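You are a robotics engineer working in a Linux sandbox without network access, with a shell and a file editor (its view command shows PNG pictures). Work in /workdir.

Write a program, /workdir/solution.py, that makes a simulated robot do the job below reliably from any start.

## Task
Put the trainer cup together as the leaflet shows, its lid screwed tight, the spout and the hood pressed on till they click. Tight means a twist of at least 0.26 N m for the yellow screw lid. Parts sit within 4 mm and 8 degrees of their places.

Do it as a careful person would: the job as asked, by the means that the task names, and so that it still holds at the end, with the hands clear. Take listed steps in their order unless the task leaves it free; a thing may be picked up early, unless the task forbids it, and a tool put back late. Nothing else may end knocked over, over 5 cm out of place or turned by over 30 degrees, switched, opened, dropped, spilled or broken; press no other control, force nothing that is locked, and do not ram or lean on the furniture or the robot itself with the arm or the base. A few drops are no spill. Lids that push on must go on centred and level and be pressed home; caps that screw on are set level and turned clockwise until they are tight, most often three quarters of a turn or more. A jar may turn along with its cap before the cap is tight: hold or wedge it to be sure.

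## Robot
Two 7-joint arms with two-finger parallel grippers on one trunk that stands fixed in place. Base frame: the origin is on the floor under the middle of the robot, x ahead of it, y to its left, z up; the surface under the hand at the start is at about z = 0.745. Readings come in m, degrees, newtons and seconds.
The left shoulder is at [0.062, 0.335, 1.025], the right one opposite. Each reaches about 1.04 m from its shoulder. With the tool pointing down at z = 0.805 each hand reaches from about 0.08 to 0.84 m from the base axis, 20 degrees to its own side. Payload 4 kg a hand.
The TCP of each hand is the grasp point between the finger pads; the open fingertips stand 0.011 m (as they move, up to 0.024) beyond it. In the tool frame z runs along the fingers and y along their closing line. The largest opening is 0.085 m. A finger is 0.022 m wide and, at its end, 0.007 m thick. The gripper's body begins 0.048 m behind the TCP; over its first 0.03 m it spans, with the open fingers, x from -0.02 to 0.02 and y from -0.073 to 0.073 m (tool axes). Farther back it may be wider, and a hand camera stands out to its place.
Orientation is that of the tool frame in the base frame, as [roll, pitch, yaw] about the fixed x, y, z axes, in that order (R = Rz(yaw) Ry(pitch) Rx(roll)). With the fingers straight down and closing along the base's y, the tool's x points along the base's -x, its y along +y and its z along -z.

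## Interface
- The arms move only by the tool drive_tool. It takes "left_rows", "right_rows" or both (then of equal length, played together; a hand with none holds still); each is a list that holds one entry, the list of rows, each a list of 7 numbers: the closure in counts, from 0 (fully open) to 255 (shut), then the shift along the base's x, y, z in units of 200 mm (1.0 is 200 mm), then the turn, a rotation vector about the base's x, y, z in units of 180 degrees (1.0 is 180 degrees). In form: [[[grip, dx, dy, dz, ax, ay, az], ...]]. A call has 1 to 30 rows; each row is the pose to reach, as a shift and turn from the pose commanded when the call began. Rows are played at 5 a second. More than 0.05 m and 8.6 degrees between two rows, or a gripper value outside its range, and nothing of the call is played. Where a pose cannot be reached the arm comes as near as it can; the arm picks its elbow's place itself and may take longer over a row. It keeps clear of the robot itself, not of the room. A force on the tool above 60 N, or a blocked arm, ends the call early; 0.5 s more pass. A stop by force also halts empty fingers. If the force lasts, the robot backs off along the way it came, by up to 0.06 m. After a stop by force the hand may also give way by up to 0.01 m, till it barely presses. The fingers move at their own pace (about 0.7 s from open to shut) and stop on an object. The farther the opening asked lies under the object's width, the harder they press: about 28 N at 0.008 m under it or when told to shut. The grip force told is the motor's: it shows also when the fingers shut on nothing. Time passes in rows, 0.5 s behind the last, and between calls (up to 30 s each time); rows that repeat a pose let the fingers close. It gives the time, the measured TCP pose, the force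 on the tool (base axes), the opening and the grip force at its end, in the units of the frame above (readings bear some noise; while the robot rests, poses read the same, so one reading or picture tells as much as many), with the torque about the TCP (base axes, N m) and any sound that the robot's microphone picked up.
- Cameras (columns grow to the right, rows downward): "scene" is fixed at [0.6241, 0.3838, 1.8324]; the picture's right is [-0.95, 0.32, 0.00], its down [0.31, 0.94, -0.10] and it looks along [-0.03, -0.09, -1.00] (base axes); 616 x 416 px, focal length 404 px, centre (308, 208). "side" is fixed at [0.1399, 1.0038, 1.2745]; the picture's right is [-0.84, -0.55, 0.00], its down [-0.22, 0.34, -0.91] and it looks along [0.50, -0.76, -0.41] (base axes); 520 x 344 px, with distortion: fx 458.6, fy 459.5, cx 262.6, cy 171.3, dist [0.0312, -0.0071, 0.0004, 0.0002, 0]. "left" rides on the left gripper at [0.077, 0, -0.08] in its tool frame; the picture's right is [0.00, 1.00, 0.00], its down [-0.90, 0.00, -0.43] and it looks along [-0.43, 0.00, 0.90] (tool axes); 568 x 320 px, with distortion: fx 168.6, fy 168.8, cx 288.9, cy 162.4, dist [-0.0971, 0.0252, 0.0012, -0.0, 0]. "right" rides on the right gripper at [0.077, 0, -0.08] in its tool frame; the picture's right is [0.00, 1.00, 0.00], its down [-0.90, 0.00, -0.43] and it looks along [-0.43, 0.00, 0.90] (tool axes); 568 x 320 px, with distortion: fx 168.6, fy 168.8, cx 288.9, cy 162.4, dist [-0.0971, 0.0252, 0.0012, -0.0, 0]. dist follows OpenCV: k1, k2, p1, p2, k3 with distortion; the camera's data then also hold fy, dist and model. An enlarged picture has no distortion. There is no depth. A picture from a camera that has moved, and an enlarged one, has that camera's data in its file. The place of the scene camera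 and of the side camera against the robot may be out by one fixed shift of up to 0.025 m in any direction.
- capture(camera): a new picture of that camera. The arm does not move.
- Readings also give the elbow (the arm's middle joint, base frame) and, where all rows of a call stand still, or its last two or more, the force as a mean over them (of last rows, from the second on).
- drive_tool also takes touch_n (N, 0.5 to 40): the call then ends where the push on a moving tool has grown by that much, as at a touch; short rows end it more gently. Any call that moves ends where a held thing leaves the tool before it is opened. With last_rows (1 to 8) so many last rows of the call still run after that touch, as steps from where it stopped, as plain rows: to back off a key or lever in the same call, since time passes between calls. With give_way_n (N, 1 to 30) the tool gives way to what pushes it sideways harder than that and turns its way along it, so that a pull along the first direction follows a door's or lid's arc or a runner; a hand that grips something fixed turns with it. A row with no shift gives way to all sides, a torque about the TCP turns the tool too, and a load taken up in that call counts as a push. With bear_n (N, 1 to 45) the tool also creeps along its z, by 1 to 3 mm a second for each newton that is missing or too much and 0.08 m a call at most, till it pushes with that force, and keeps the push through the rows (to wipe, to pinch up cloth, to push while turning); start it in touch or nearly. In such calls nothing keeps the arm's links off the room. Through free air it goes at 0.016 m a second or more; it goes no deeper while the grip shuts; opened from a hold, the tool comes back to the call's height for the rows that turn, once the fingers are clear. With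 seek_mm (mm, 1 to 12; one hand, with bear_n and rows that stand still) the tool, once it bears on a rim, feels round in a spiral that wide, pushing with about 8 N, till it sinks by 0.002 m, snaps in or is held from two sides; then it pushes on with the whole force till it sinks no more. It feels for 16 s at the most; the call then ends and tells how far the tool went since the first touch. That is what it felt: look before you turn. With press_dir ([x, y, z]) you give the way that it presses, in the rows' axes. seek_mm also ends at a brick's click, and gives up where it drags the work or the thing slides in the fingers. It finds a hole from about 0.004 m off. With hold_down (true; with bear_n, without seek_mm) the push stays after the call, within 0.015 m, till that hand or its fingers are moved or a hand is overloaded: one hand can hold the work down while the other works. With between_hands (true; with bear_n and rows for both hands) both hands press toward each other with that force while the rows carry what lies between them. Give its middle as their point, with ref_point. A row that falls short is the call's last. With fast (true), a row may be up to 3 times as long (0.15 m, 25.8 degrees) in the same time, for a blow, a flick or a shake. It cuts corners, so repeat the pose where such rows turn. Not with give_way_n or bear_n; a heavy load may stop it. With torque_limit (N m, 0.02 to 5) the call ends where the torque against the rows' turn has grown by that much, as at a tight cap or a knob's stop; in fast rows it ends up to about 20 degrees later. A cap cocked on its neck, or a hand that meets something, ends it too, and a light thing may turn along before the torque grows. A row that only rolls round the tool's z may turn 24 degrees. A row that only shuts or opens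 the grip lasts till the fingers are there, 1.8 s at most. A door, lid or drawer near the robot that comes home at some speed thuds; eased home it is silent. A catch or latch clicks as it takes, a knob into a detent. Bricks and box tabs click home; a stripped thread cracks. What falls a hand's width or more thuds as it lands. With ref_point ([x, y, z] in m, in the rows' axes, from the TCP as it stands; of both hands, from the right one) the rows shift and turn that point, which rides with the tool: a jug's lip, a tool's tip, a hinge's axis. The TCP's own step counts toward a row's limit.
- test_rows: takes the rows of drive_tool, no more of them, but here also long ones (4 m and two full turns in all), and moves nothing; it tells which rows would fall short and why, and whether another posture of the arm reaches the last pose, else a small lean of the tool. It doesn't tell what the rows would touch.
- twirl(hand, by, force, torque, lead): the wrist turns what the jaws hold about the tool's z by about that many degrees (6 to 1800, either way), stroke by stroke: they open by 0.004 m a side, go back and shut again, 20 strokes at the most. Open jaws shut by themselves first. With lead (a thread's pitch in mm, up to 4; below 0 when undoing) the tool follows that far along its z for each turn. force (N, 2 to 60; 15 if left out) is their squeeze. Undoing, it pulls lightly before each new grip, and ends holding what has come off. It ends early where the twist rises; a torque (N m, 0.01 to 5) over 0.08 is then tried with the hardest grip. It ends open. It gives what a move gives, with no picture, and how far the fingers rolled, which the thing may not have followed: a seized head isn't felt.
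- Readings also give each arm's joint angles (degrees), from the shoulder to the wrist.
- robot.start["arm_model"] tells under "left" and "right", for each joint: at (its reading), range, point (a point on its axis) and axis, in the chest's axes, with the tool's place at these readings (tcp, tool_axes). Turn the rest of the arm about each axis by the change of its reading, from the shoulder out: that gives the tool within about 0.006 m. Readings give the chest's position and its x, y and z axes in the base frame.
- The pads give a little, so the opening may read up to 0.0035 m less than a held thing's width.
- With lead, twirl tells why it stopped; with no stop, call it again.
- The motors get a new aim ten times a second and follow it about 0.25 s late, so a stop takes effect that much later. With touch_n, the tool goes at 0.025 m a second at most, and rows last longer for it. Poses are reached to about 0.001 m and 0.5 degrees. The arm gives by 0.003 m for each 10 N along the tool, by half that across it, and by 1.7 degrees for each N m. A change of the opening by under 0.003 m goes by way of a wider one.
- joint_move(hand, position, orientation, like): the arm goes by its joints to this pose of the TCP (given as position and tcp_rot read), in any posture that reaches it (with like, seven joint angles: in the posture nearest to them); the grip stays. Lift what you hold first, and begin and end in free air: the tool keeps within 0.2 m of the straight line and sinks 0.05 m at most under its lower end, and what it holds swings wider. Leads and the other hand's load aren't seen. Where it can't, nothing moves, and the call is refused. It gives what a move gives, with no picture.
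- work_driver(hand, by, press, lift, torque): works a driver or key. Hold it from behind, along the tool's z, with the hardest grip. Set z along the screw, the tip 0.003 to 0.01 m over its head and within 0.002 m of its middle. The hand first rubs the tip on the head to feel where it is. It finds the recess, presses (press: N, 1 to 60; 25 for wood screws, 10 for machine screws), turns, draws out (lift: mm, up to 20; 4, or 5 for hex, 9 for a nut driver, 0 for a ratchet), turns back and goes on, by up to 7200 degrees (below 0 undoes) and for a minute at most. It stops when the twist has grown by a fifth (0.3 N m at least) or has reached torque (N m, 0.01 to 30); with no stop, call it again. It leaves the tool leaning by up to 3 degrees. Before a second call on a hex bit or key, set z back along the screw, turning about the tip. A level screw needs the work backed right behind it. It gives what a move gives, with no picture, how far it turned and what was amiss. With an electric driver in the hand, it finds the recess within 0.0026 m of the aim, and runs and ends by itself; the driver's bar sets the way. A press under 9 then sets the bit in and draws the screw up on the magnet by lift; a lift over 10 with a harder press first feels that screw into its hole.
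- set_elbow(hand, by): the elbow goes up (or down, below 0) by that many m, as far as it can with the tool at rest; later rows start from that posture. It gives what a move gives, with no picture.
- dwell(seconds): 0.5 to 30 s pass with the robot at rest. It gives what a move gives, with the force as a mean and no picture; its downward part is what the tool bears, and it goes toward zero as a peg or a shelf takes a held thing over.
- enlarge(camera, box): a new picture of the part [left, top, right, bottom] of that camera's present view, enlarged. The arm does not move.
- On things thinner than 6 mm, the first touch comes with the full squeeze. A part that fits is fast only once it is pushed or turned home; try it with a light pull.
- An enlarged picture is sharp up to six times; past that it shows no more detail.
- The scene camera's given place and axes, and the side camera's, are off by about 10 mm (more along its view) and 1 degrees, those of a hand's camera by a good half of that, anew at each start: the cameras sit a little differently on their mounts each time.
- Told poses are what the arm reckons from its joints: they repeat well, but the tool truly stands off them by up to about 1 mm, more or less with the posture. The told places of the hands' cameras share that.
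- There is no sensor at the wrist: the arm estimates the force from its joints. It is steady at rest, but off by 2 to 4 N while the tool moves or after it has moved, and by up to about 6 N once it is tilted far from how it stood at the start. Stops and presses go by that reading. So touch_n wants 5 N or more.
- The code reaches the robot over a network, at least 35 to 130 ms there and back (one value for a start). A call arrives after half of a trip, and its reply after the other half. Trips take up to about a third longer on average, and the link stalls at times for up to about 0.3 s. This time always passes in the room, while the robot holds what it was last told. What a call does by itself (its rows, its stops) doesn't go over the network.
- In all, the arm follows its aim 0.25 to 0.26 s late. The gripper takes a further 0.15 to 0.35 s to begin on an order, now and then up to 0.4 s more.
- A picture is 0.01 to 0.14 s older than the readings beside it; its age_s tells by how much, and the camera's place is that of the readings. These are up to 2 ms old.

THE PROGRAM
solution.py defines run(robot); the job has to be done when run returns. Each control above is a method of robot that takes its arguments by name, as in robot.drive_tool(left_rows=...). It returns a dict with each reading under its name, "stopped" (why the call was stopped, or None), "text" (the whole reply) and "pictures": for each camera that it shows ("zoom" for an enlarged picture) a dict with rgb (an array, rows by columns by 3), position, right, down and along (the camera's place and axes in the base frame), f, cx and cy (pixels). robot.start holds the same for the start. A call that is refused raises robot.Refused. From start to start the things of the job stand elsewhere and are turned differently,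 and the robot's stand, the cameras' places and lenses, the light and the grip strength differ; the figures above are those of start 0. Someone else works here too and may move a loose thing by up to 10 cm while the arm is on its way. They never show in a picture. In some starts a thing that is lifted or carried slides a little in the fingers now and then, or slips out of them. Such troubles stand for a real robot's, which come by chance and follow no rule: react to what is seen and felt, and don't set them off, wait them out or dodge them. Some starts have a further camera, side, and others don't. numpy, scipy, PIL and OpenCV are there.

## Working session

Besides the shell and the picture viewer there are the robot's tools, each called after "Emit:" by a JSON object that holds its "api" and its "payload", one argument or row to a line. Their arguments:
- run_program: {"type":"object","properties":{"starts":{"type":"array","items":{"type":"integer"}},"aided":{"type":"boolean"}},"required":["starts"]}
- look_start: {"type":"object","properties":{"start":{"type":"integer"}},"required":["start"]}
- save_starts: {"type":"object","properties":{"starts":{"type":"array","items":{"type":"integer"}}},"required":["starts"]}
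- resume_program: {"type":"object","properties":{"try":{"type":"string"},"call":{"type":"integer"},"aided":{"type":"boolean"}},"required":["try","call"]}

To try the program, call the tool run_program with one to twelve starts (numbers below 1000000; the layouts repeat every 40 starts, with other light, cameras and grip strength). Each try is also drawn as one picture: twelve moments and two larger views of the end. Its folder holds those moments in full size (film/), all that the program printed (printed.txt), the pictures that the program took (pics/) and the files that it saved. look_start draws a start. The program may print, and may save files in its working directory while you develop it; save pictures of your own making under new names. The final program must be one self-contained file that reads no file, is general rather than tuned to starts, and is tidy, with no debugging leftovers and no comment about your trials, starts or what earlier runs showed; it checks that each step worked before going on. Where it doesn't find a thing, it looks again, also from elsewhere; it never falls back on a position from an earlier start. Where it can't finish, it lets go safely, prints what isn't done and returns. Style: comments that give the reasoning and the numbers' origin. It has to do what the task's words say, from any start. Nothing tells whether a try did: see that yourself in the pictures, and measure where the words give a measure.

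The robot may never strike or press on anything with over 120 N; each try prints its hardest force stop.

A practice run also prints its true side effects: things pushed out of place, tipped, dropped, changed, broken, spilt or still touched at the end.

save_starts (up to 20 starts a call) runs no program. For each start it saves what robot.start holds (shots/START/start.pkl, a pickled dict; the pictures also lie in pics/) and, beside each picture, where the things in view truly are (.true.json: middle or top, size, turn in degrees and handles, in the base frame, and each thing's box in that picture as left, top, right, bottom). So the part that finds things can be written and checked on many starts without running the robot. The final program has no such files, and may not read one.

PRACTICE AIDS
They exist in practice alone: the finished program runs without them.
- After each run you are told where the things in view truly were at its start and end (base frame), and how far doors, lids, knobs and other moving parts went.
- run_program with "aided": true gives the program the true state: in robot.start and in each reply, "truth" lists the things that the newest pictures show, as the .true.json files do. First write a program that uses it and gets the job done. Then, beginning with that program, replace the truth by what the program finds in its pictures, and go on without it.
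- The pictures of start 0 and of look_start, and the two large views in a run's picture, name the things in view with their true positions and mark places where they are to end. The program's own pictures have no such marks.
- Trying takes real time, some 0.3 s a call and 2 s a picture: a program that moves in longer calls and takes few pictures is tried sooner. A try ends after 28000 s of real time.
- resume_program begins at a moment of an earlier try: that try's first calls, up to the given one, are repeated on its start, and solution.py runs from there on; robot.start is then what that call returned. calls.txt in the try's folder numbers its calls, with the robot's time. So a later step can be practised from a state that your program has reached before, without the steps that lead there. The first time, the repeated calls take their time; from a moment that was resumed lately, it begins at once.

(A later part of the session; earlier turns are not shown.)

```bash
cd /workdir && cat runs/019_start41/trace.txt | cut -c1-260
```

```text
   0.0 #0    > explore
   4.8 #1     . drive r 21  [ 300.  -350.5  999.8] o85.2 g0 F [-1.3  1.1 -2.4] q [ 21  -7  23 122   3  65  31]  
  10.2 #2     . drive l 24  [ 583.2  517.1 1044.1] o85.2 g0 F [ 0.3  1.  -0.8] q [-19  29   0  69   2  74 -11]  
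  12.9 #4     . drive l 10  [ 574.2  320.5 1044.6] o85.2 g0 F [ 1.1 -0.8 -1.2] q [-5 23 -9 78  5 71 -4]  
  15.6 #6     . drive l 10  [ 583.4  132.8 1043.4] o85.2 g0 F [-0.2 -0.1 -0.6] q [  9  31 -19  68   9  75   3]  
  18.9 #8     . drive l 13  [ 460.8  125.2 1044. ] o85.2 g0 F [-0.4 -0.5 -0.9] q [ -4  22 -37  85   6  73  57]  
  18.9 #9     locate cup True [498.9 180.8 747.6] lean 0 err[-1.2  3.8  2.6] tilt 0.1/0 yaw -0.0/129.0
  18.9 #9     locate handle ring True [449.6 522.5 757.9] lean 2 err[ 0.1 -2.6 10.9] tilt 2.2/2 yaw 130.8/132.0
  18.9 #9     locate fruit basket True [430.1 316.8 748.9] lean 0 err[-0.8  2.8  3.4] tilt 0.0/0
  18.9 #9     locate seal ring True [426.8   6.  753.3] lean 5 err[-3.5  6.5  6.2] tilt 5.3/10
  18.9 #9     locate screw lid True [ 548.5 -107.4  753.2] lean 0 err[-4.6  8.6  8.2] tilt 0.0/0
  18.9 #9     locate spout True [417.1 154.6 752.5] lean 0 err[0.1 4.6 7.5] tilt 0.0/0
  18.9 #9     locate hood True [600.3 -22.9 758.1] lean 0 err[-5.7  7.1  9.1] tilt 0.1/0
  18.9 #9     FIT 1 cu0.07 cu0.58 cu0.64 cu0.96 ri0.76 ri0.80 ri0.00 ri0.83 ba0.70 ba0.68 ba0.95 ba0.89 ri0.00 ri0.42 ri0.56 ri0.93 li0.67 li0.75 li0.72 li0.79 sp0.00 sp0.00 sp1.00 sp0.73 ho0.91 ho0.92 ho0.82 ho1.00
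  18.9 #9          cam [ 4.6 -0.5 -5.1] [ 8.  -5.6 -4.9]
  18.9 #9           cup [499.7 177.  745. ] lean 0.1 err[-0.4 -0.   0. ] tilt 0.1/0 yaw -0.0/129.0 
  18.9 #9           handle ring [449.4 526.8 749.5] lean 2.4 err[-0.5  1.7  2.5] tilt 2.4/2 yaw 131.4/132.0 
  18.9 #9           fruit basket [431.  314.8 744.8] lean 0.1 err[ 0.   0.8 -0.7] tilt 0.1/0 
  18.9 #9           seal ring [426.5  -3.5 744.6] lean 11.2 err[-3.3 -2.4 -2.5] tilt 11.2/10 
  18.9 #9           screw lid [ 553.1 -118.9  745. ] lean 0.0 err[ 0.1 -2.9  0. ] tilt 0.0/0 
  18.9 #9           spout [416.1 150.4 745. ] lean 0.0 err[-0.9  0.4 -0. ] tilt 0.0/0 
  18.9 #9           hood [606.4 -31.6 751. ] lean 0.1 err[ 0.4 -1.5  2. ] tilt 0.1/0 
  18.9 #9     locate straw True [580.1 426.5 751.1] lean 0 err[0.9 2.6 2.6] tilt 0.1/0
  18.9 #9    > set_up_cup
  18.9 #9     > pick cup
  18.9 #9      > plan_grip cup
  18.9 #9      < plan_grip [500. 177. 858.] b-20 t0
  25.5 #10     . drive l 13  [499.9 176.8 947.8] o62.4 g0 F [ 1.6 -0.7 -0.6] q [  8  28 -16  90   8  63  -7]  
  25.5 #11     locate cup True [499.  178.3 742.8] lean 0 err[-0.9  1.3 -2.2] tilt 0.0/0 yaw -0.0/129.0
  25.5 #11     locate fruit basket False [431.  314.8 744.8] lean 0 err[ 0.   0.8 -0.7] tilt 0.1/0
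  25.5 #11     locate seal ring True [427.   -4.4 744.2] lean 10 err[-4.1 -4.7 -2.9] tilt 10.3/10
  25.5 #11     locate spout True [417.3 150.3 746.2] lean 0 err[0.3 0.3 1.2] tilt 0.0/0
  25.5 #11     locate hood True [607.6 -32.6 749.6] lean 0 err[ 1.6 -2.6  0.6] tilt 0.0/0
  25.5 #12     FIT 2 cu0.72
  25.5 #12           cup [500.6 177.2 748.7] lean 0.1 err[0.7 0.1 3.7] tilt 0.1/0 yaw -0.0/129.0 
  25.5 #12     > plan_grip cup
  25.5 #12     < plan_grip [501. 177. 862.] b-20 t0
  27.0 #13     . drive l 3  [501.2 175.  885.6] o62.4 g0 F [ 0.  -0.8  0.6] q [  9  32 -15  96  10  53  -8]  
  29.2 #14     . drive l 8 {'touch_n': 6} [501.3 175.3 861. ] o62.4 g0 F [0.5 0.1 0.1] q [ 10  34 -14  98  11  49  -9]  
  29.2 #14     > close_on cup
  29.2 #15      FIT 3 cu0.00
  29.2 #15            cup [500.6 177.2 748.7] lean 0.1 err[-82.3 -12.9   3.7] tilt 0.1/0 yaw -0.0/125.0 
  29.2 #15     < close_on False
  30.5 #16     . drive l 3  [501.2 175.5 921.9] o62.4 g0 F [ 0.3  0.1 -1.4] q [  9  29 -16  93   9  59  -7]  
  30.5 #16     > plan_grip cup
  30.5 #16     < plan_grip [501. 177. 862.] b-20 t0
  32.2 #17     . drive l 5  [501.3 175.7 951.2] o62.4 g0 F [ 2.1  0.5 -0.7] q [  9  27 -16  90   8  64  -7]  
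  32.2 #18     locate cup True [583.9 189.9 745.5] lean 0 err[ 0.9 -0.   0.5] tilt 0.1/0 yaw -0.0/125.0
  32.2 #18     locate fruit basket False [431.  314.8 744.8] lean 0 err[ 0.   0.8 -0.7] tilt 0.1/0
  32.2 #18     locate seal ring True [427.2  -4.  744.8] lean 10 err[-3.8 -4.4 -2.3] tilt 10.4/10
  32.2 #18     locate spout True [417.2 150.3 746.2] lean 0 err[0.2 0.3 1.2] tilt 0.0/0
  32.2 #18     locate hood True [607.3 -33.  748.8] lean 0 err[ 1.3 -3.  -0.2] tilt 0.0/0
  32.2 #18     > plan_grip cup
  32.2 #18     < plan_grip [584. 190. 858.] b-16 t0
  34.4 #19     . drive l 7  [585.8 188.2 948.7] o62.4 g0 F [-0.6 -0.5 -0.3] q [  7  37 -15  73   9  71  -6]  
  34.4 #20     locate cup True [582.1 190.4 743.6] lean 0 err[-0.8  0.4 -1.4] tilt 0.0/0 yaw -0.0/125.0
  34.4 #20     locate fruit basket True [429.  316.5 743.9] lean 0 err[-2.   2.5 -1.6] tilt 0.0/0
  34.4 #20     locate seal ring True [426.2  -3.2 746.4] lean 13 err[-5.  -3.6 -0.7] tilt 12.5/10
  34.4 #20     locate spout False [416.1 150.4 745. ] lean 0 err[-0.9  0.4 -0. ] tilt 0.0/0
  34.4 #20     locate hood True [606.4 -33.1 748.9] lean 0 err[ 0.4 -3.1 -0.1] tilt 0.0/0
  34.4 #21     FIT 4 cu0.58
  34.4 #21           cup [583.5 189.6 749.2] lean 0.1 err[ 0.6 -0.4  4.2] tilt 0.1/0 yaw -0.0/125.0 
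  34.4 #21     > plan_grip cup
  34.4 #21     < plan_grip [584. 190. 862.] b-16 t0
  36.0 #22     . drive l 3  [584.3 187.5 886.1] o62.4 g0 F [ 0.9 -0.1 -0.6] q [  7  41 -14  79  10  62  -7]  
  38.2 #23     . drive l 8 {'touch_n': 6} [584.8 187.6 861.6] o62.4 g0 F [ 0.6  0.4 -0.8] q [  7  42 -14  81  11  58  -8]  
  38.2 #23     > close_on cup
  38.2 #24      FIT 5 cu0.63
  38.2 #24            cup [583.1 189.7 749.2] lean 0.1 err[ 0.2 -0.2  4.2] tilt 0.1/0 yaw -0.0/125.0 
  39.9 #25      . drive l 2  [584.9 187.6 861.9] o48.0 g28 F [ 0.6  0.9 -0.8] q [  7  42 -14  81  11  58  -8]  
  40.9 #26      . drive l 2  [584.7 187.6 881.9] o48.0 g28 F [ 0.  -0.5 -1.4] q [  7  41 -14  79  10  61  -7]  
  40.9 #26     < close_on True
  40.9 #26    > choose_site
  40.9 #26    < choose_site [280. 210. 745.]
  40.9 #26    > stand cup [280. 210. 745.]
  43.9 #27     . drive l 12  [283.7 208.1 886.9] o48.0 g27 F [ 0.1 -0.7 -1.3] q [ 15   8 -15 133   4  39 -33]  
  43.9 #28     FIT 6 cu0.50
  43.9 #28           cup [282.3 209.  774.4] lean 0.5 err[0.9 0.9 4.4] tilt 0.5/0 yaw 15.7/141.0 held [-0.8  0.5 17.9] [-0.2 -0.1]
  44.8 #29     . drive l 1  [281.7 208.6 872.2] o48.0 g27 F [ 1.  -0.6 -1.5] q [ 16  11 -15 134   5  35 -34]  
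  46.4 #30     . drive l 7 {'touch_n': 6} [282.8 208.8 862. ] o48.0 g27 F [-0.4 -0.4  0.4] q [ 16  12 -14 135   6  33 -35] stopped in row 5 (left hand): the force on the tool changed by as much as was asked; the c 
  47.8 #31     . drive l 2  [282.8 208.8 862. ] o62.4 g0 F [-0.3 -0.7 -0.3] q [ 16  12 -14 135   6  33 -35]  
  52.0 #32    . drive l 18  [281.8 208.5 897.3] o62.4 g0 F [ 0.9  0.3 -1.8] q [  3   8 -28 132   6  42  64]  
  56.7 #34    . drive l 20  [281.7 209.  897.7] o62.4 g0 F [ 0.4 -0.2 -0.7] q [ 20   6  -9 132   1  41 -78]  
  58.9 #35    . drive l 8  [281.7 209.  897.7] o62.4 g0 F [ 0.6 -0.7 -1.4] q [  23    6   -6  133    1   41 -110]  
  58.9 #36    FIT 7 ri0.76 ri0.81 ri0.00 ri0.83 ba0.65 ba0.63 ba0.95 ba0.89 ri0.00 ri0.44 ri0.73 ri0.77 li0.60 li0.77 li0.66 li0.92 sp0.00 sp0.00 sp1.00 sp0.73 ho0.91 ho0.92 ho0.82 ho1.00 cu0.64 cu0.60
  58.9 #36         cam [ 4.7 -0.8 -1.3] [ 7.9 -5.4 -4.5]
  58.9 #36          handle ring [449.3 526.4 746.8] lean 2.4 err[-0.6  1.2 -0.2] tilt 2.4/2 yaw 131.1/132.0 
  58.9 #36          fruit basket [430.8 314.7 742.3] lean 0.1 err[-0.1  0.6 -3.2] tilt 0.1/0 
  58.9 #36          seal ring [426.2  -1.  752.6] lean 9.7 err[-3.7  0.   5.6] tilt 9.7/10 
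  58.9 #36          screw lid [ 552.4 -117.7  742.8] lean 0.0 err[-0.6 -1.7 -2.2] tilt 0.0/0 
  58.9 #36          spout [416.4 150.5 743.7] lean 0.0 err[-0.6  0.5 -1.3] tilt 0.0/0 
  58.9 #36          hood [605.6 -30.5 748.5] lean 0.1 err[-0.5 -0.5 -0.5] tilt 0.1/0 
  58.9 #36          cup [278.8 210.  745. ] lean 0.0 err[-1.2  1.   0. ] tilt 0.0/0 yaw 0.0/141.0 
  66.4 #37    . joint r 0  [360.1  29.8 999.5] o85.2 g0 F [-0.7  1.6  0.2] q [-36  76 -81 132  51  -7  33]  
  69.8 #38    . drive r 12  [278.1 105.6 826.7] o68.4 g0 F [1.1 1.9 0.8] q [ -7  90 -46 135  49 -48  58]  
  69.8 #40    FIT 8 cu0.67
  69.8 #40         cam [ 1.6 -1.1  3.9] [-1.7 -0.9  1.8]
  69.8 #40    > bear_angle
  69.8 #41     FIT 9 cu0.66
  69.8 #41           cup [278.7 210.  745. ] lean 0.0 err[-1.3  1.   0. ] tilt 0.0/0 yaw 0.0/141.0 
  72.0 #42    . drive l 6  [278.2 209.8 897.6] o62.4 g0 F [ 0.3  0.1 -0.5] q [ 21   6  -8 133   1  41 -85]  
  73.7 #43    . drive l 5  [277.9 209.8 857.6] o62.4 g0 F [-0.3  0.4  0.1] q [ 22  12  -8 137   3  31 -87]  
  75.3 #44    . drive l 2  [278.  209.7 857.8] o48.4 g28 F [1.  0.  0.4] q [ 22  12  -8 137   3  31 -87]  
  77.9 #45    . drive l 10  [278.6 210.3 857.8] o48.4 g28 F [ 1.2 -0.8 -1.3] q [-22  25 -65 136  37  39   4]  
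  79.3 #46    . drive l 2  [278.6 210.3 857.8] o62.4 g0 F [ 1.4 -0.6 -0.8] q [-22  25 -65 136  37  39   4]  
  79.3 #46    > bear_angle
  79.3 #47     FIT 10 cu0.63
  79.3 #47           cup [278.4 210.2 745. ] lean 0.0 err[-0.6  0.2  0. ] tilt 0.0/0 yaw 0.0/11.0 
  79.3 #47    < bear_angle np.float64(12.084262701363075)
  80.9 #48    . drive l 4  [278.5 209.5 857.9] o62.4 g0 F [ 0.4  0.2 -0.4] q [ 19  12 -11 137   4  31 -29]  
  82.3 #49    . drive l 2  [278.5 209.5 858.1] o48.0 g27 F [ 0.1 -0.4  0.2] q [ 19  12 -11 137   4  31 -29]  
  83.3 #50    . drive l 2  [278.1 209.5 858.1] o48.0 g27 F [ 0.2  0.3 -0.9] q [ 17  12 -14 137   5  31 -18]  
  84.8 #51    . drive l 2  [278.1 209.5 858.1] o62.0 g0 F [ 0.2  0.7 -1.2] q [ 17  12 -14 137   5  31 -18]  
  84.8 #51    > bear_angle
  84.8 #52     FIT 11 cu0.52
  84.8 #52           cup [277.9 210.1 745. ] lean 0.0 err[-1.1  1.1  0. ] tilt 0.0/0 yaw 0.0/-1.0 
  84.8 #52    < bear_angle np.float64(-0.7200251098556182)
  84.8 #52   > join handle ring
  84.8 #52    > pick handle ring
  84.8 #52     > plan_grip handle ring
  84.8 #52     < plan_grip [447. 528. 812.] b-24 t2
  88.8 #53     . drive l 16  [447.  528.  901.6] o74.0 g0 F [-0.4  0.5 -0.7] q [-28  26   2 102  -4  51  56]  
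  88.8 #54     locate handle ring True [448.2 525.8 746.6] lean 2 err[-1.5  0.4 -0.4] tilt 1.8/2 yaw 131.5/132.0
  88.8 #54     locate fruit basket True [430.7 313.1 745.6] lean 0 err[-0.3 -0.9  0.1] tilt 0.0/0
  88.8 #55     FIT 12 ri0.81
  88.8 #55           handle ring [449.6 524.7 749.1] lean 2.9 err[-0.3 -0.2  2.1] tilt 2.9/2 yaw 131.8/132.0 
  88.8 #55     > plan_grip handle ring
  88.8 #55     < plan_grip [447. 527. 814.] b-24 t3
  90.3 #56     . drive l 3  [448.2 525.2 832.5] o74.0 g0 F [-0.6 -0.1  1. ] q [-28  32   1 107  -5  40  57]  
  92.1 #57     . drive l 6 {'touch_n': 6} [448.4 525.4 814.7] o74.0 g0 F [ 0.5  1.7 -0.4] q [-28  34   1 108  -5  38  57]  
  92.1 #57     > close_on handle ring
  92.1 #58      FIT 13 ri0.76
  92.1 #58            handle ring [449.4 524.6 749.5] lean 2.8 err[-0.5 -0.3  2.5] tilt 2.8/2 yaw 132.1/132.0 
  93.9 #59      . drive l 2  [448.5 525.5 815. ] o60.0 g27 F [ 0.7  1.8 -0.1] q [-28  34   1 108  -5  38  57]  
  94.9 #60      . drive l 2  [448.7 525.8 835.2] o60.0 g27 F [-0.3 -0.4 -1.8] q [-28  32   1 106  -5  41  56]  
  94.9 #60     < close_on True
  94.9 #60    > offer handle ring [0. 0. 0.]
  99.1 #61     . drive l 17  [280.2 209.2 879.3] o60.0 g27 F [ 1.4  0.1 -0.9] q [ 38   8  11 135  -3  36 -49]  
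  99.1 #63     FIT 14 ri0.42 ri0.79 cu0.48 cu0.30
  99.1 #63           handle ring [278.1 209.3 812.3] lean 0.6 err[-0.7  1.5  1.3] tilt 0.6/1 yaw -179.6/-180.0 held [-0.3  0.3 17. ] [ 0.5 -0.1]
  99.1 #63           cup [277.7 210.2 745. ] lean 0.0 err[-1.3  1.2  0. ] tilt 0.0/0 yaw 0.0/-1.0 
  99.1 #63          cam [ 4.5 -0.9 -0.9] [ 8.4 -6.4 -4.4]
  99.1 #63          cam [ 1.7 -1.4  3.8] [-0.4 -1.6  2.9]
 100.6 #64     . drive l 3  [280.1 209.5 880.1] o60.0 g27 F [-0.5  1.1 -1.3] q [ 39   8  11 135  -2  37 -49]  
 102.9 #65     . drive l 8 {'touch_n': 6} [280.1 209.7 848.8] o60.0 g27 F [1.3 0.4 1.5] q [ 38  14  10 138  -4  29 -47] stopped in row 8 (left hand): the force on the tool changed by as much as was asked; the c 
 102.9 #65    < offer np.True_
 104.5 #66    . drive l 2  [280.1 209.7 848.8] o74.0 g0 F [1.1 0.4 0. ] q [ 38  14  10 138  -4  29 -47]  
 104.5 #66    > sits handle ring 0.0363
 106.3 #67     . drive l 6  [277.1 210.9 898.3] o74.0 g0 F [ 0.  -0.7  0.1] q [ 39   5  11 134  -1  41 -51]  
 106.3 #69     FIT 15 ri0.50 ri0.92 cu0.58 cu0.53
 106.3 #69           handle ring [278.6 210.3 780.5] lean 0.2 err[-0.5  0.3 -0.5] tilt 0.2/0 yaw 179.6/180.0 
 106.3 #69           cup [278.  210.1 745. ] lean 0.0 err[-1.   1.1  0. ] tilt 0.0/0 yaw 0.0/-1.0 
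 106.3 #69          cam [ 4.6 -0.9 -0.9] [ 7.8 -5.3 -4.2]
 106.3 #69          cam [ 1.7 -1.   3.9] [-1.7 -0.8  1.8]
 106.3 #69    < sits np.True_
 106.3 #69   > join fruit basket
 106.3 #69    > pick fruit basket
 106.3 #69     > plan_grip fruit basket
 106.3 #69     < plan_grip [431. 315. 818.] b-3 t0
 109.2 #70     . drive l 9  [430.7 315.1 908.1] o62.0 g0 F [ 0.1 -0.8 -1. ] q [  4  18   3 112  -1  49   2]  
 109.2 #71     locate fruit basket True [431.2 314.  745.8] lean 0 err[0.2 0.  0.3] tilt 0.0/0
 109.2 #71     locate spout True [417.5 150.8 745.1] lean 0 err[0.5 0.8 0.1] tilt 0.0/0
 109.2 #72     FIT 16 ba0.96
 109.2 #72           fruit basket [431.5 314.2 745.9] lean 0.2 err[0.4 0.2 0.4] tilt 0.2/0 
 109.2 #72     > plan_grip fruit basket
 109.2 #72     < plan_grip [431. 314. 822.] b-3 t0
 110.7 #73     . drive l 3  [432.5 312.  838.9] o62.0 g0 F [ 1.1  0.4 -1.1] q [  4  26   2 118  -2  36   3]  
 112.5 #74     . drive l 6 {'touch_n': 6} [432.6 312.  822.2] o62.0 g0 F [1.2 0.  0.3] q [  4  28   2 119  -2  33   3]  
 112.5 #74     > close_on fruit basket
 112.5 #75      FIT 17 ba1.00
 112.5 #75            fruit basket [431.4 313.9 746.4] lean 0.2 err[ 0.3 -0.1  0.9] tilt 0.2/0 
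 114.0 #76      . drive l 2  [432.6 311.9 822.4] o47.2 g26 F [ 0.7 -0.4  0.4] q [  4  28   2 119  -2  33   3]  
 115.0 #77      . drive l 2  [432.8 312.  842.6] o47.2 g26 F [ 1.1  0.2 -1.9] q [  4  26   2 118  -2  36   3]  
 115.0 #77     < close_on True
 115.0 #77    > offer fruit basket [0. 0. 0.]
 118.0 #78     . drive l 12  [280.5 207.9 937. ] o47.2 g26 F [ 0.6 -0.9 -0.5] q [ 24   1  -5 128   1  50 -30]  
 118.0 #80     FIT 18 ba0.94 ba0.80 cu0.57 cu0.23 ri0.55 ri0.87
 118.0 #80           fruit basket [279.5 209.1 860.5] lean 0.7 err[0.2 1.  1. ] tilt 0.7/0 held [-0.5  0.4 19. ] [-0.1  0.1]
 118.0 #80           cup [278.7 210.3 745. ] lean 0.0 err[-0.3  1.3  0. ] tilt 0.0/0 yaw 0.0/-1.0 
 118.0 #80          cam [ 4.5 -0.8 -0.4] [ 8.5 -6.1 -5. ]
 118.0 #80          cam [ 1.9 -1.2  4.1] [-1.7  0.1  3.2]
 119.6 #81     . drive l 3  [280.8 210.3 937. ] o47.2 g26 F [ 0.5 -0.5 -0.6] q [ 23   1  -5 128   0  51 -28]  
 123.1 #82     . drive l 14 {'touch_n': 6} [281.6 209.9 876.3] o47.2 g26 F [0.  0.9 0.7] q [ 24   9  -5 135   1  36 -29] stopped in row 14 (left hand): the force on the tool changed by as much as was asked; the  
 123.1 #82    < offer np.True_
 124.5 #83    . drive l 2  [281.6 209.9 876.3] o61.2 g0 F [ 0.1  0.6 -0.8] q [ 24   9  -5 135   1  36 -29]  
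 124.5 #83    > sits fruit basket 0.053700000000000005
 126.3 #84     . drive l 6  [277.9 210.3 907.7] o61.6 g0 F [ 1.1  0.7 -0.9] q [ 24   5  -5 132   1  44 -30]  
 126.3 #86     FIT 19 ba1.00 ba1.00 cu0.29 cu0.00 ri0.47 ri0.78
 126.3 #86           fruit basket [279.3 210.5 799.6] lean 0.2 err[-0.7  0.6  1.1] tilt 0.2/0 
 126.3 #86           cup [278.2 210.  745. ] lean 0.0 err[-0.8  1.   0. ] tilt 0.0/0 yaw 0.0/-1.0 
 126.3 #86          cam [ 4.6 -0.8 -0.9] [ 7.4 -5.7 -5.4]
 126.3 #86          cam [ 1.7 -1.1  3.7] [-1.5 -0.6  2.9]
 126.3 #86    < sits True
 126.3 #86   > join straw
 126.3 #86    > pick straw
 126.3 #86     > plan_grip straw
 126.3 #86     < plan_grip [580. 427. 888.] b10 t0
 130.3 #87     . drive l 15  [578.6 426.8 978.3] o25.2 g0 F [ 0.6 -0.3 -0.3] q [-6 33  9 74 -5 74  5]  
 130.3 #89     FIT 20 st0.68
 130.3 #89           straw [576.2 424.5 741.7] lean 0.1 err[-2.6  0.5 -6.8] tilt 0.1/0 
 130.3 #89     > plan_grip straw
 130.3 #89     < plan_grip [577. 425. 879.] b10 t0
 131.7 #90     . drive l 3  [578.8 423.3 903.4] o25.2 g0 F [ 0.7 -0.7  0.7] q [-5 37  8 82 -5 62  5]  
 133.9 #91     . drive l 8 {'touch_n': 6} [579.2 423.1 879.1] o25.2 g0 F [-0.5 -0.2  1. ] q [-6 38  8 84 -6 58  5]  
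 133.9 #91     > close_on straw
 133.9 #92      FIT 21 st0.73
 133.9 #92            straw [573.8 424.3 737.8] lean 0.3 err[ -4.9   0.3 -10.7] tilt 0.3/0 
 135.0 #93      . drive l 2 {'touch_n': 6} [575.7 423.4 879.2] o25.2 g0 F [ 1.   0.1 -1.1] q [-6 38  8 85 -6 58  5]  
 136.4 #94      . drive l 2  [575.7 423.4 879.3] o10.0 g30 F [ 0.8  0.  -0.8] q [-6 38  8 85 -6 58  5]  
 138.0 #95      . drive l 5  [575.4 423.3 929.5] o10.0 g30 F [ 0.6 -0.9 -2. ] q [-5 34  8 81 -5 65  4]  
 138.0 #95     < close_on True
 138.0 #95    > offer straw [0. 0. 0.]
 141.8 #96     . drive l 16  [ 282.5  208.9 1012.4] o10.0 g30 F [ 0.1  0.2 -1.3] q [ 21  -5  -7 118   0  67 -28]  
 141.8 #98     FIT 22 st0.49 st0.67 cu0.46 cu0.00 ri0.54 ri0.78 ba1.00 ba1.00
 141.8 #98           straw [282.  210.5 872. ] lean 0.7 err[ -4.8   1.6 -10.5] tilt 0.7/0 held [-0.7 -0.  24.6] [-0.5 -0.4]
 141.8 #98           cup [278.4 210.1 745. ] lean 0.0 err[-0.6  1.1  0. ] tilt 0.0/0 yaw 0.0/-1.0 
 141.8 #98          cam [ 4.6 -0.7 -0.8] [ 8.  -5.6 -5.5]
 141.8 #98          cam [ 1.9 -1.1  3.7] [-1.4 -0.6  3.9]
 143.4 #99     . drive l 3  [ 281.7  209.  1011.3] o10.0 g31 F [ 0.5 -0.7 -0.4] q [ 21  -5  -7 118   0  67 -28]  
 143.4 #101    FIT 23 st0.76 st0.90 cu0.49 cu0.00 ri0.56 ri0.87 ba1.00 ba0.88
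 143.4 #101          straw [284.2 210.6 882.8] lean 0.3 err[-0.6  0.4  2.3] tilt 0.3/0 held [ 4.2  0.3 12.6] [-0.1 -0.1]
 143.4 #101          cup [278.3 210.3 745. ] lean 0.0 err[-0.7  1.3  0. ] tilt 0.0/0 yaw 0.0/-1.0 
 143.4 #101         cam [ 4.4 -0.8 -0.8] [ 7.8 -6.1 -4.5]
 143.4 #101         cam [ 1.7 -1.2  3.8] [-1.1 -0.4  2.3]
 145.2 #102    . drive l 4  [276.9 210.1 999.3] o10.0 g31 F [ 0.3 -0.2 -1.2] q [ 21  -4  -7 120   0  65 -28]  
 145.2 #104    FIT 24 st0.96 st1.00 cu0.47 cu0.00 ri0.58 ri0.79 ba0.88 ba0.96
 145.2 #104          straw [279.6 211.4 872.4] lean 0.4 err[-0.   1.2  2.9] tilt 0.4/0 held [ 4.8  0.6 11.2] [ 0.2 -0.1]
 145.2 #104          cup [278.4 210.2 745. ] lean 0.0 err[-0.6  1.2  0. ] tilt 0.0/0 yaw 0.0/-1.0 
 145.2 #104         cam [ 4.5 -0.7 -0.7] [ 7.9 -5.4 -5.5]
 145.2 #104         cam [ 1.9 -1.2  3.9] [-1.2 -0.3  3.5]
 146.7 #105    . drive l 3  [275.9 209.4 997.3] o10.0 g31 F [ 0.3 -0.3 -0.8] q [ 21  -5  -7 121  -1  64 -28]  
 152.3 #106    . drive l 25 {'touch_n': 6} [275.1 209.8 886.4] o10.0 g30 F [1.1 1.5 0.5] q [ 21   7  -8 135   1  38 -31] stopped in row 25 (left hand): the force on the tool changed by as much as was asked; the  
 152.3 #106   < offer np.False_
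 152.3 #106   > offer straw [0.  1.2 0. ]
 154.5 #107    . drive l 8  [275.4 210.8 998.1] o10.0 g30 F [-0.9  0.  -1.2] q [ 20  -5  -8 121  -1  64 -28]  
 154.5 #109    FIT 25 st1.00 st0.99 cu0.43 cu0.00 ri0.58 ri0.33 ba0.97 ba1.00
 154.5 #109          straw [278.9 211.6 871. ] lean 0.1 err[-0.3  0.6  3.5] tilt 0.1/0 held [ 4.7  0.5 11.1] [ 0.2 -0.1]
 154.5 #109          cup [278.5 209.  745. ] lean 0.0 err[-0.5  0.   0. ] tilt 0.0/0 yaw 0.0/-1.0 
 154.5 #109         cam [ 4.6 -0.6 -1.3] [ 7.6 -5.7 -1.3]
 154.5 #109         cam [ 1.8 -1.2  3.6] [-1.7 -0.7  3.1]
 156.1 #110    . drive l 3  [276.3 209.7 997. ] o10.0 g31 F [-0.3  0.1  0.5] q [ 20  -4  -8 120  -1  64 -28]  
 156.1 #112    FIT 26 st0.97 st0.99 cu0.42 cu0.00 ri0.51 ri0.42 ba1.00 ba1.00
 156.1 #112          straw [278.5 210.6 869.9] lean 0.4 err[-1.1  0.6  3.4] tilt 0.4/0 held [ 4.6  0.5 11.2] [ 0.2 -0.2]
 156.1 #112          cup [278.4 209.1 745. ] lean 0.0 err[-0.6  0.1  0. ] tilt 0.0/0 yaw 0.0/-1.0 
 156.1 #112         cam [ 4.6 -0.6 -1.3] [ 7.4 -5.4 -1.7]
 156.1 #112         cam [ 1.7 -1.2  3.7] [-1.6 -0.6  2.5]
 157.6 #113    . drive l 3  [277.  209.6 997.7] o10.0 g31 F [ 0.   0.4 -1.1] q [ 20  -5  -8 120   0  64 -28]  
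 163.2 #114    . drive l 25 {'touch_n': 6} [276.5 210.4 886.2] o10.0 g32 F [1.3 0.4 1.2] q [ 21   7  -9 134   2  38 -31] stopped in row 25 (left hand): the force on the tool changed by as much as was asked; the  
 163.2 #114   < offer np.False_
 163.2 #114   > offer straw [ 0.  -1.2  0. ]
 165.4 #115    . drive l 8  [275.4 209.7 997.8] o10.0 g32 F [ 0.7 -1.1 -0.4] q [ 20  -5  -9 121   0  64 -28]  
 165.4 #117    FIT 27 st1.00 st0.99 cu0.39 cu0.00 ri0.47 ri0.77 ba1.00 ba0.96
 165.4 #117          straw [279.4 210.9 870.3] lean 0.6 err[-0.1  0.5  2.8] tilt 0.6/1 held [ 4.4  0.9 11.6] [-0.1 -0.1]
 165.4 #117          cup [279.4 209.7 745. ] lean 0.0 err[0.4 0.7 0. ] tilt 0.0/0 yaw 0.0/-1.0 
 165.4 #117         cam [ 4.7 -0.7 -0.8] [ 8.1 -4.7 -5.4]
 165.4 #117         cam [ 1.8 -1.2  4.2] [-1.2  0.9  1.4]
 167.0 #118    . drive l 3  [277.3 208.6 997.6] o10.0 g31 F [ 0.6 -0.1 -1.5] q [ 19  -4  -9 120  -1  64 -28]  
 172.5 #119    . drive l 25 {'touch_n': 6} [277.8 207.8 885.8] o10.0 g31 F [-0.7  1.7  0.5] q [ 20   8  -9 134   2  38 -31] stopped in row 25 (left hand): the force on the tool changed by as much as was asked; the  
 172.5 #119   < offer np.False_
 172.5 #119   > offer straw [0.  2.4 0. ]
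 174.7 #120    . drive l 8  [275.8 211.5 998.3] o10.0 g31 F [ 0.7 -1.2 -1. ] q [ 19  -5  -9 120  -1  64 -27]  
 174.7 #122    FIT 28 st1.00 st1.00 cu0.33 cu0.00 ri0.36 ri0.49 ba0.97 ba1.00
 174.7 #122          straw [278.5 211.7 870.9] lean 0.2 err[-0.2 -0.2  3.4] tilt 0.2/0 held [ 4.3  0.9 11.5] [ 0.  -0.2]
 174.7 #122          cup [279.2 208.4 745. ] lean 0.0 err[ 0.2 -0.6  0. ] tilt 0.0/0 yaw 0.0/-1.0 
 174.7 #122         cam [ 4.7 -0.6 -1.2] [ 7.7 -4.3 -1.6]
 174.7 #122         cam [ 1.8 -1.1  3.9] [-1.7  0.3  1.5]
 176.3 #123    . drive l 3  [277.5 210.7 998.2] o10.0 g31 F [ 0.4  0.3 -1.9] q [ 19  -4  -9 120  -1  64 -28]  
 176.3 #125    FIT 29 st0.99 st1.00 cu0.36 cu0.00 ri0.36 ri0.44 ba0.93 ba1.00
 176.3 #125          straw [279.8 211.6 870.9] lean 0.2 err[-1.1  0.4  3.4] tilt 0.2/0 held [ 4.6  0.9 11.6] [ 0.  -0.2]
 176.3 #125          cup [279.  208.3 745. ] lean 0.0 err[ 0.  -0.7  0. ] tilt 0.0/0 yaw 0.0/-1.0 
 176.3 #125         cam [ 4.7 -0.7 -1.2] [ 7.9 -4.3 -1.2]
 176.3 #125         cam [ 1.7 -1.2  3.9] [-1.6 -0.1  1.5]
 177.9 #126    . drive l 3  [277.5 210.7 998.2] o10.0 g31 F [ 0.7  0.1 -1.6] q [ 19  -4  -9 120  -1  64 -28]  
 177.9 #128    FIT 30 st1.00 st1.00 cu0.34 cu0.00 ri0.35 ri0.47 ba0.97 ba1.00
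 177.9 #128          straw [279.9 211.5 871. ] lean 0.2 err[-1.   0.3  3.5] tilt 0.2/0 held [ 4.5  0.9 11.5] [-0.1 -0.2]
 177.9 #128          cup [279.1 208.3 745. ] lean 0.0 err[ 0.1 -0.7  0. ] tilt 0.0/0 yaw 0.0/-1.0 
 177.9 #128         cam [ 4.7 -0.7 -1.2] [ 8.  -4.3 -1.2]
 177.9 #128         cam [ 1.7 -1.1  3.9] [-1.6  0.1  1.3]
 179.5 #129    . drive l 3  [277.2 210.9 997.1] o10.0 g30 F [ 0.6  0.  -0.9] q [ 19  -4  -9 120  -1  64 -28]  
 179.5 #131    FIT 31 st1.00 st0.98 cu0.40 cu0.00 ri0.34 ri0.45 ba0.96 ba1.00
 179.5 #131          straw [280.  211.6 869.9] lean 0.2 err[-0.9  0.5  3.4] tilt 0.2/0 held [ 4.4  1.  11.4] [ 0.  -0.2]
 179.5 #131          cup [279.1 208.4 745. ] lean 0.0 err[ 0.1 -0.6  0. ] tilt 0.0/0 yaw 0.0/-1.0 
 179.5 #131         cam [ 4.7 -0.6 -1.2] [ 7.6 -4.  -1.1]
 179.5 #131         cam [ 1.8 -1.1  3.9] [-1.6  0.1  1.5]
 181.1 #132    . drive l 3  [277.1 210.7 998.1] o10.0 g31 F [ 1.5 -1.3 -1.2] q [ 19  -5  -9 121  -1  64 -27]  
 186.7 #133    . drive l 25 {'touch_n': 6} [277.  210.5 886.2] o10.0 g31 F [-0.6 -0.3  0.2] q [ 20   7 -10 135   2  38 -31] stopped in row 25 (left hand): the force on the tool changed by as much as was asked; the  
 186.7 #133   < offer np.False_
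 186.7 #133   > offer straw [ 0.  -2.4  0. ]
 188.9 #134    . drive l 8  [275.8 210.3 997.7] o10.0 g30 F [ 0.6 -0.5 -0.2] q [ 18  -5 -10 120  -1  64 -28]  
 188.9 #136    FIT 32 st1.00 st0.99 cu0.33 cu0.00 ri0.44 ri0.69 ba0.96 ba1.00
 188.9 #136          straw [278.6 211.  870.4] lean 0.2 err[-0.5 -0.2  2.9] tilt 0.2/0 held [ 4.1  1.1 11.7] [-0.3 -0.1]
 188.9 #136          cup [279.6 208.8 745. ] lean 0.0 err[ 0.6 -0.2  0. ] tilt 0.0/0 yaw 0.0/-1.0 
 188.9 #136         cam [ 4.8 -0.7 -1.1] [ 7.8 -4.  -4.2]
 188.9 #136         cam [ 1.7 -1.1  4.2] [-1.6  0.9  0.7]
 190.5 #137    . drive l 3  [278.6 206.3 998. ] o10.0 g31 F [ 0.2  0.8 -0.6] q [ 18  -4 -10 120  -1  64 -28]  
 190.5 #139    FIT 33 st0.99 st0.98 cu0.38 cu0.00 ri0.44 ri0.65 ba0.92 ba0.96
 190.5 #139          straw [281.  207.  870.6] lean 0.2 err[-0.9 -0.2  3.1] tilt 0.2/0 held [ 4.3  1.2 11.5] [-0.1 -0.1]
 190.5 #139          cup [279.4 208.8 745. ] lean 0.0 err[ 0.4 -0.2  0. ] tilt 0.0/0 yaw 0.0/-1.0 
 190.5 #139         cam [ 4.9 -0.7 -1.1] [ 7.6 -4.2 -4.3]
 190.5 #139         cam [ 1.8 -1.1  4.1] [-1.7  0.7  0.9]
 192.1 #140    . drive l 3  [277.6 206.5 998.2] o10.0 g31 F [ 1.1  0.8 -0.5] q [ 18  -4 -10 120  -1  64 -28]  
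 192.1 #142    FIT 34 st0.97 st1.00 cu0.36 cu0.00 ri0.38 ri0.68 ba0.92 ba0.96
 192.1 #142          straw [280.1 207.1 870.7] lean 0.3 err[-0.7 -0.2  3.2] tilt 0.3/0 held [ 4.4  1.2 11.5] [-0.  -0.1]
 192.1 #142          cup [279.4 208.7 745. ] lean 0.0 err[ 0.4 -0.3  0. ] tilt 0.0/0 yaw 0.0/-1.0 
 192.1 #142         cam [ 4.9 -0.7 -1.1] [ 7.6 -4.3 -4.6]
 192.1 #142         cam [ 1.8 -1.1  4.1] [-1.8  0.7  0.9]
 193.7 #143    . drive l 3  [277.6 206.6 998.1] o10.0 g31 F [ 0.6 -0.8  0.2] q [ 18  -4 -10 120  -1  64 -28]  
 193.7 #145    FIT 35 st1.00 st0.98 cu0.31 cu0.00 ri0.44 ri0.67 ba0.96 ba0.96
 193.7 #145          straw [280.  206.3 870.6] lean 0.3 err[-0.9 -0.4  3.1] tilt 0.3/0 held [ 4.3  1.3 11.6] [-0.1 -0.1]
 193.7 #145          cup [279.5 208.9 745. ] lean 0.0 err[ 0.5 -0.1  0. ] tilt 0.0/0 yaw 0.0/-1.0 
 193.7 #145         cam [ 4.9 -0.7 -1.1] [ 7.8 -3.9 -4. ]
 193.7 #145         cam [ 1.8 -1.1  4.2] [-1.7  0.9  0.8]
 195.3 #146    . drive l 3  [278.2 206.8 998.9] o10.0 g31 F [-0.3 -0.5 -1.5] q [ 18  -5 -10 120  -1  64 -28]  
 200.9 #147    . drive l 25 {'touch_n': 6} [278.7 206.7 884.9] o10.0 g30 F [1.1 0.1 0.5] q [ 19   8 -11 134   2  38 -32] stopped in row 25 (left hand): the force on the tool changed by as much as was asked; the  
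 200.9 #147   < offer np.False_
 200.9 #147  !  join Trouble('the straw does not go on')
```

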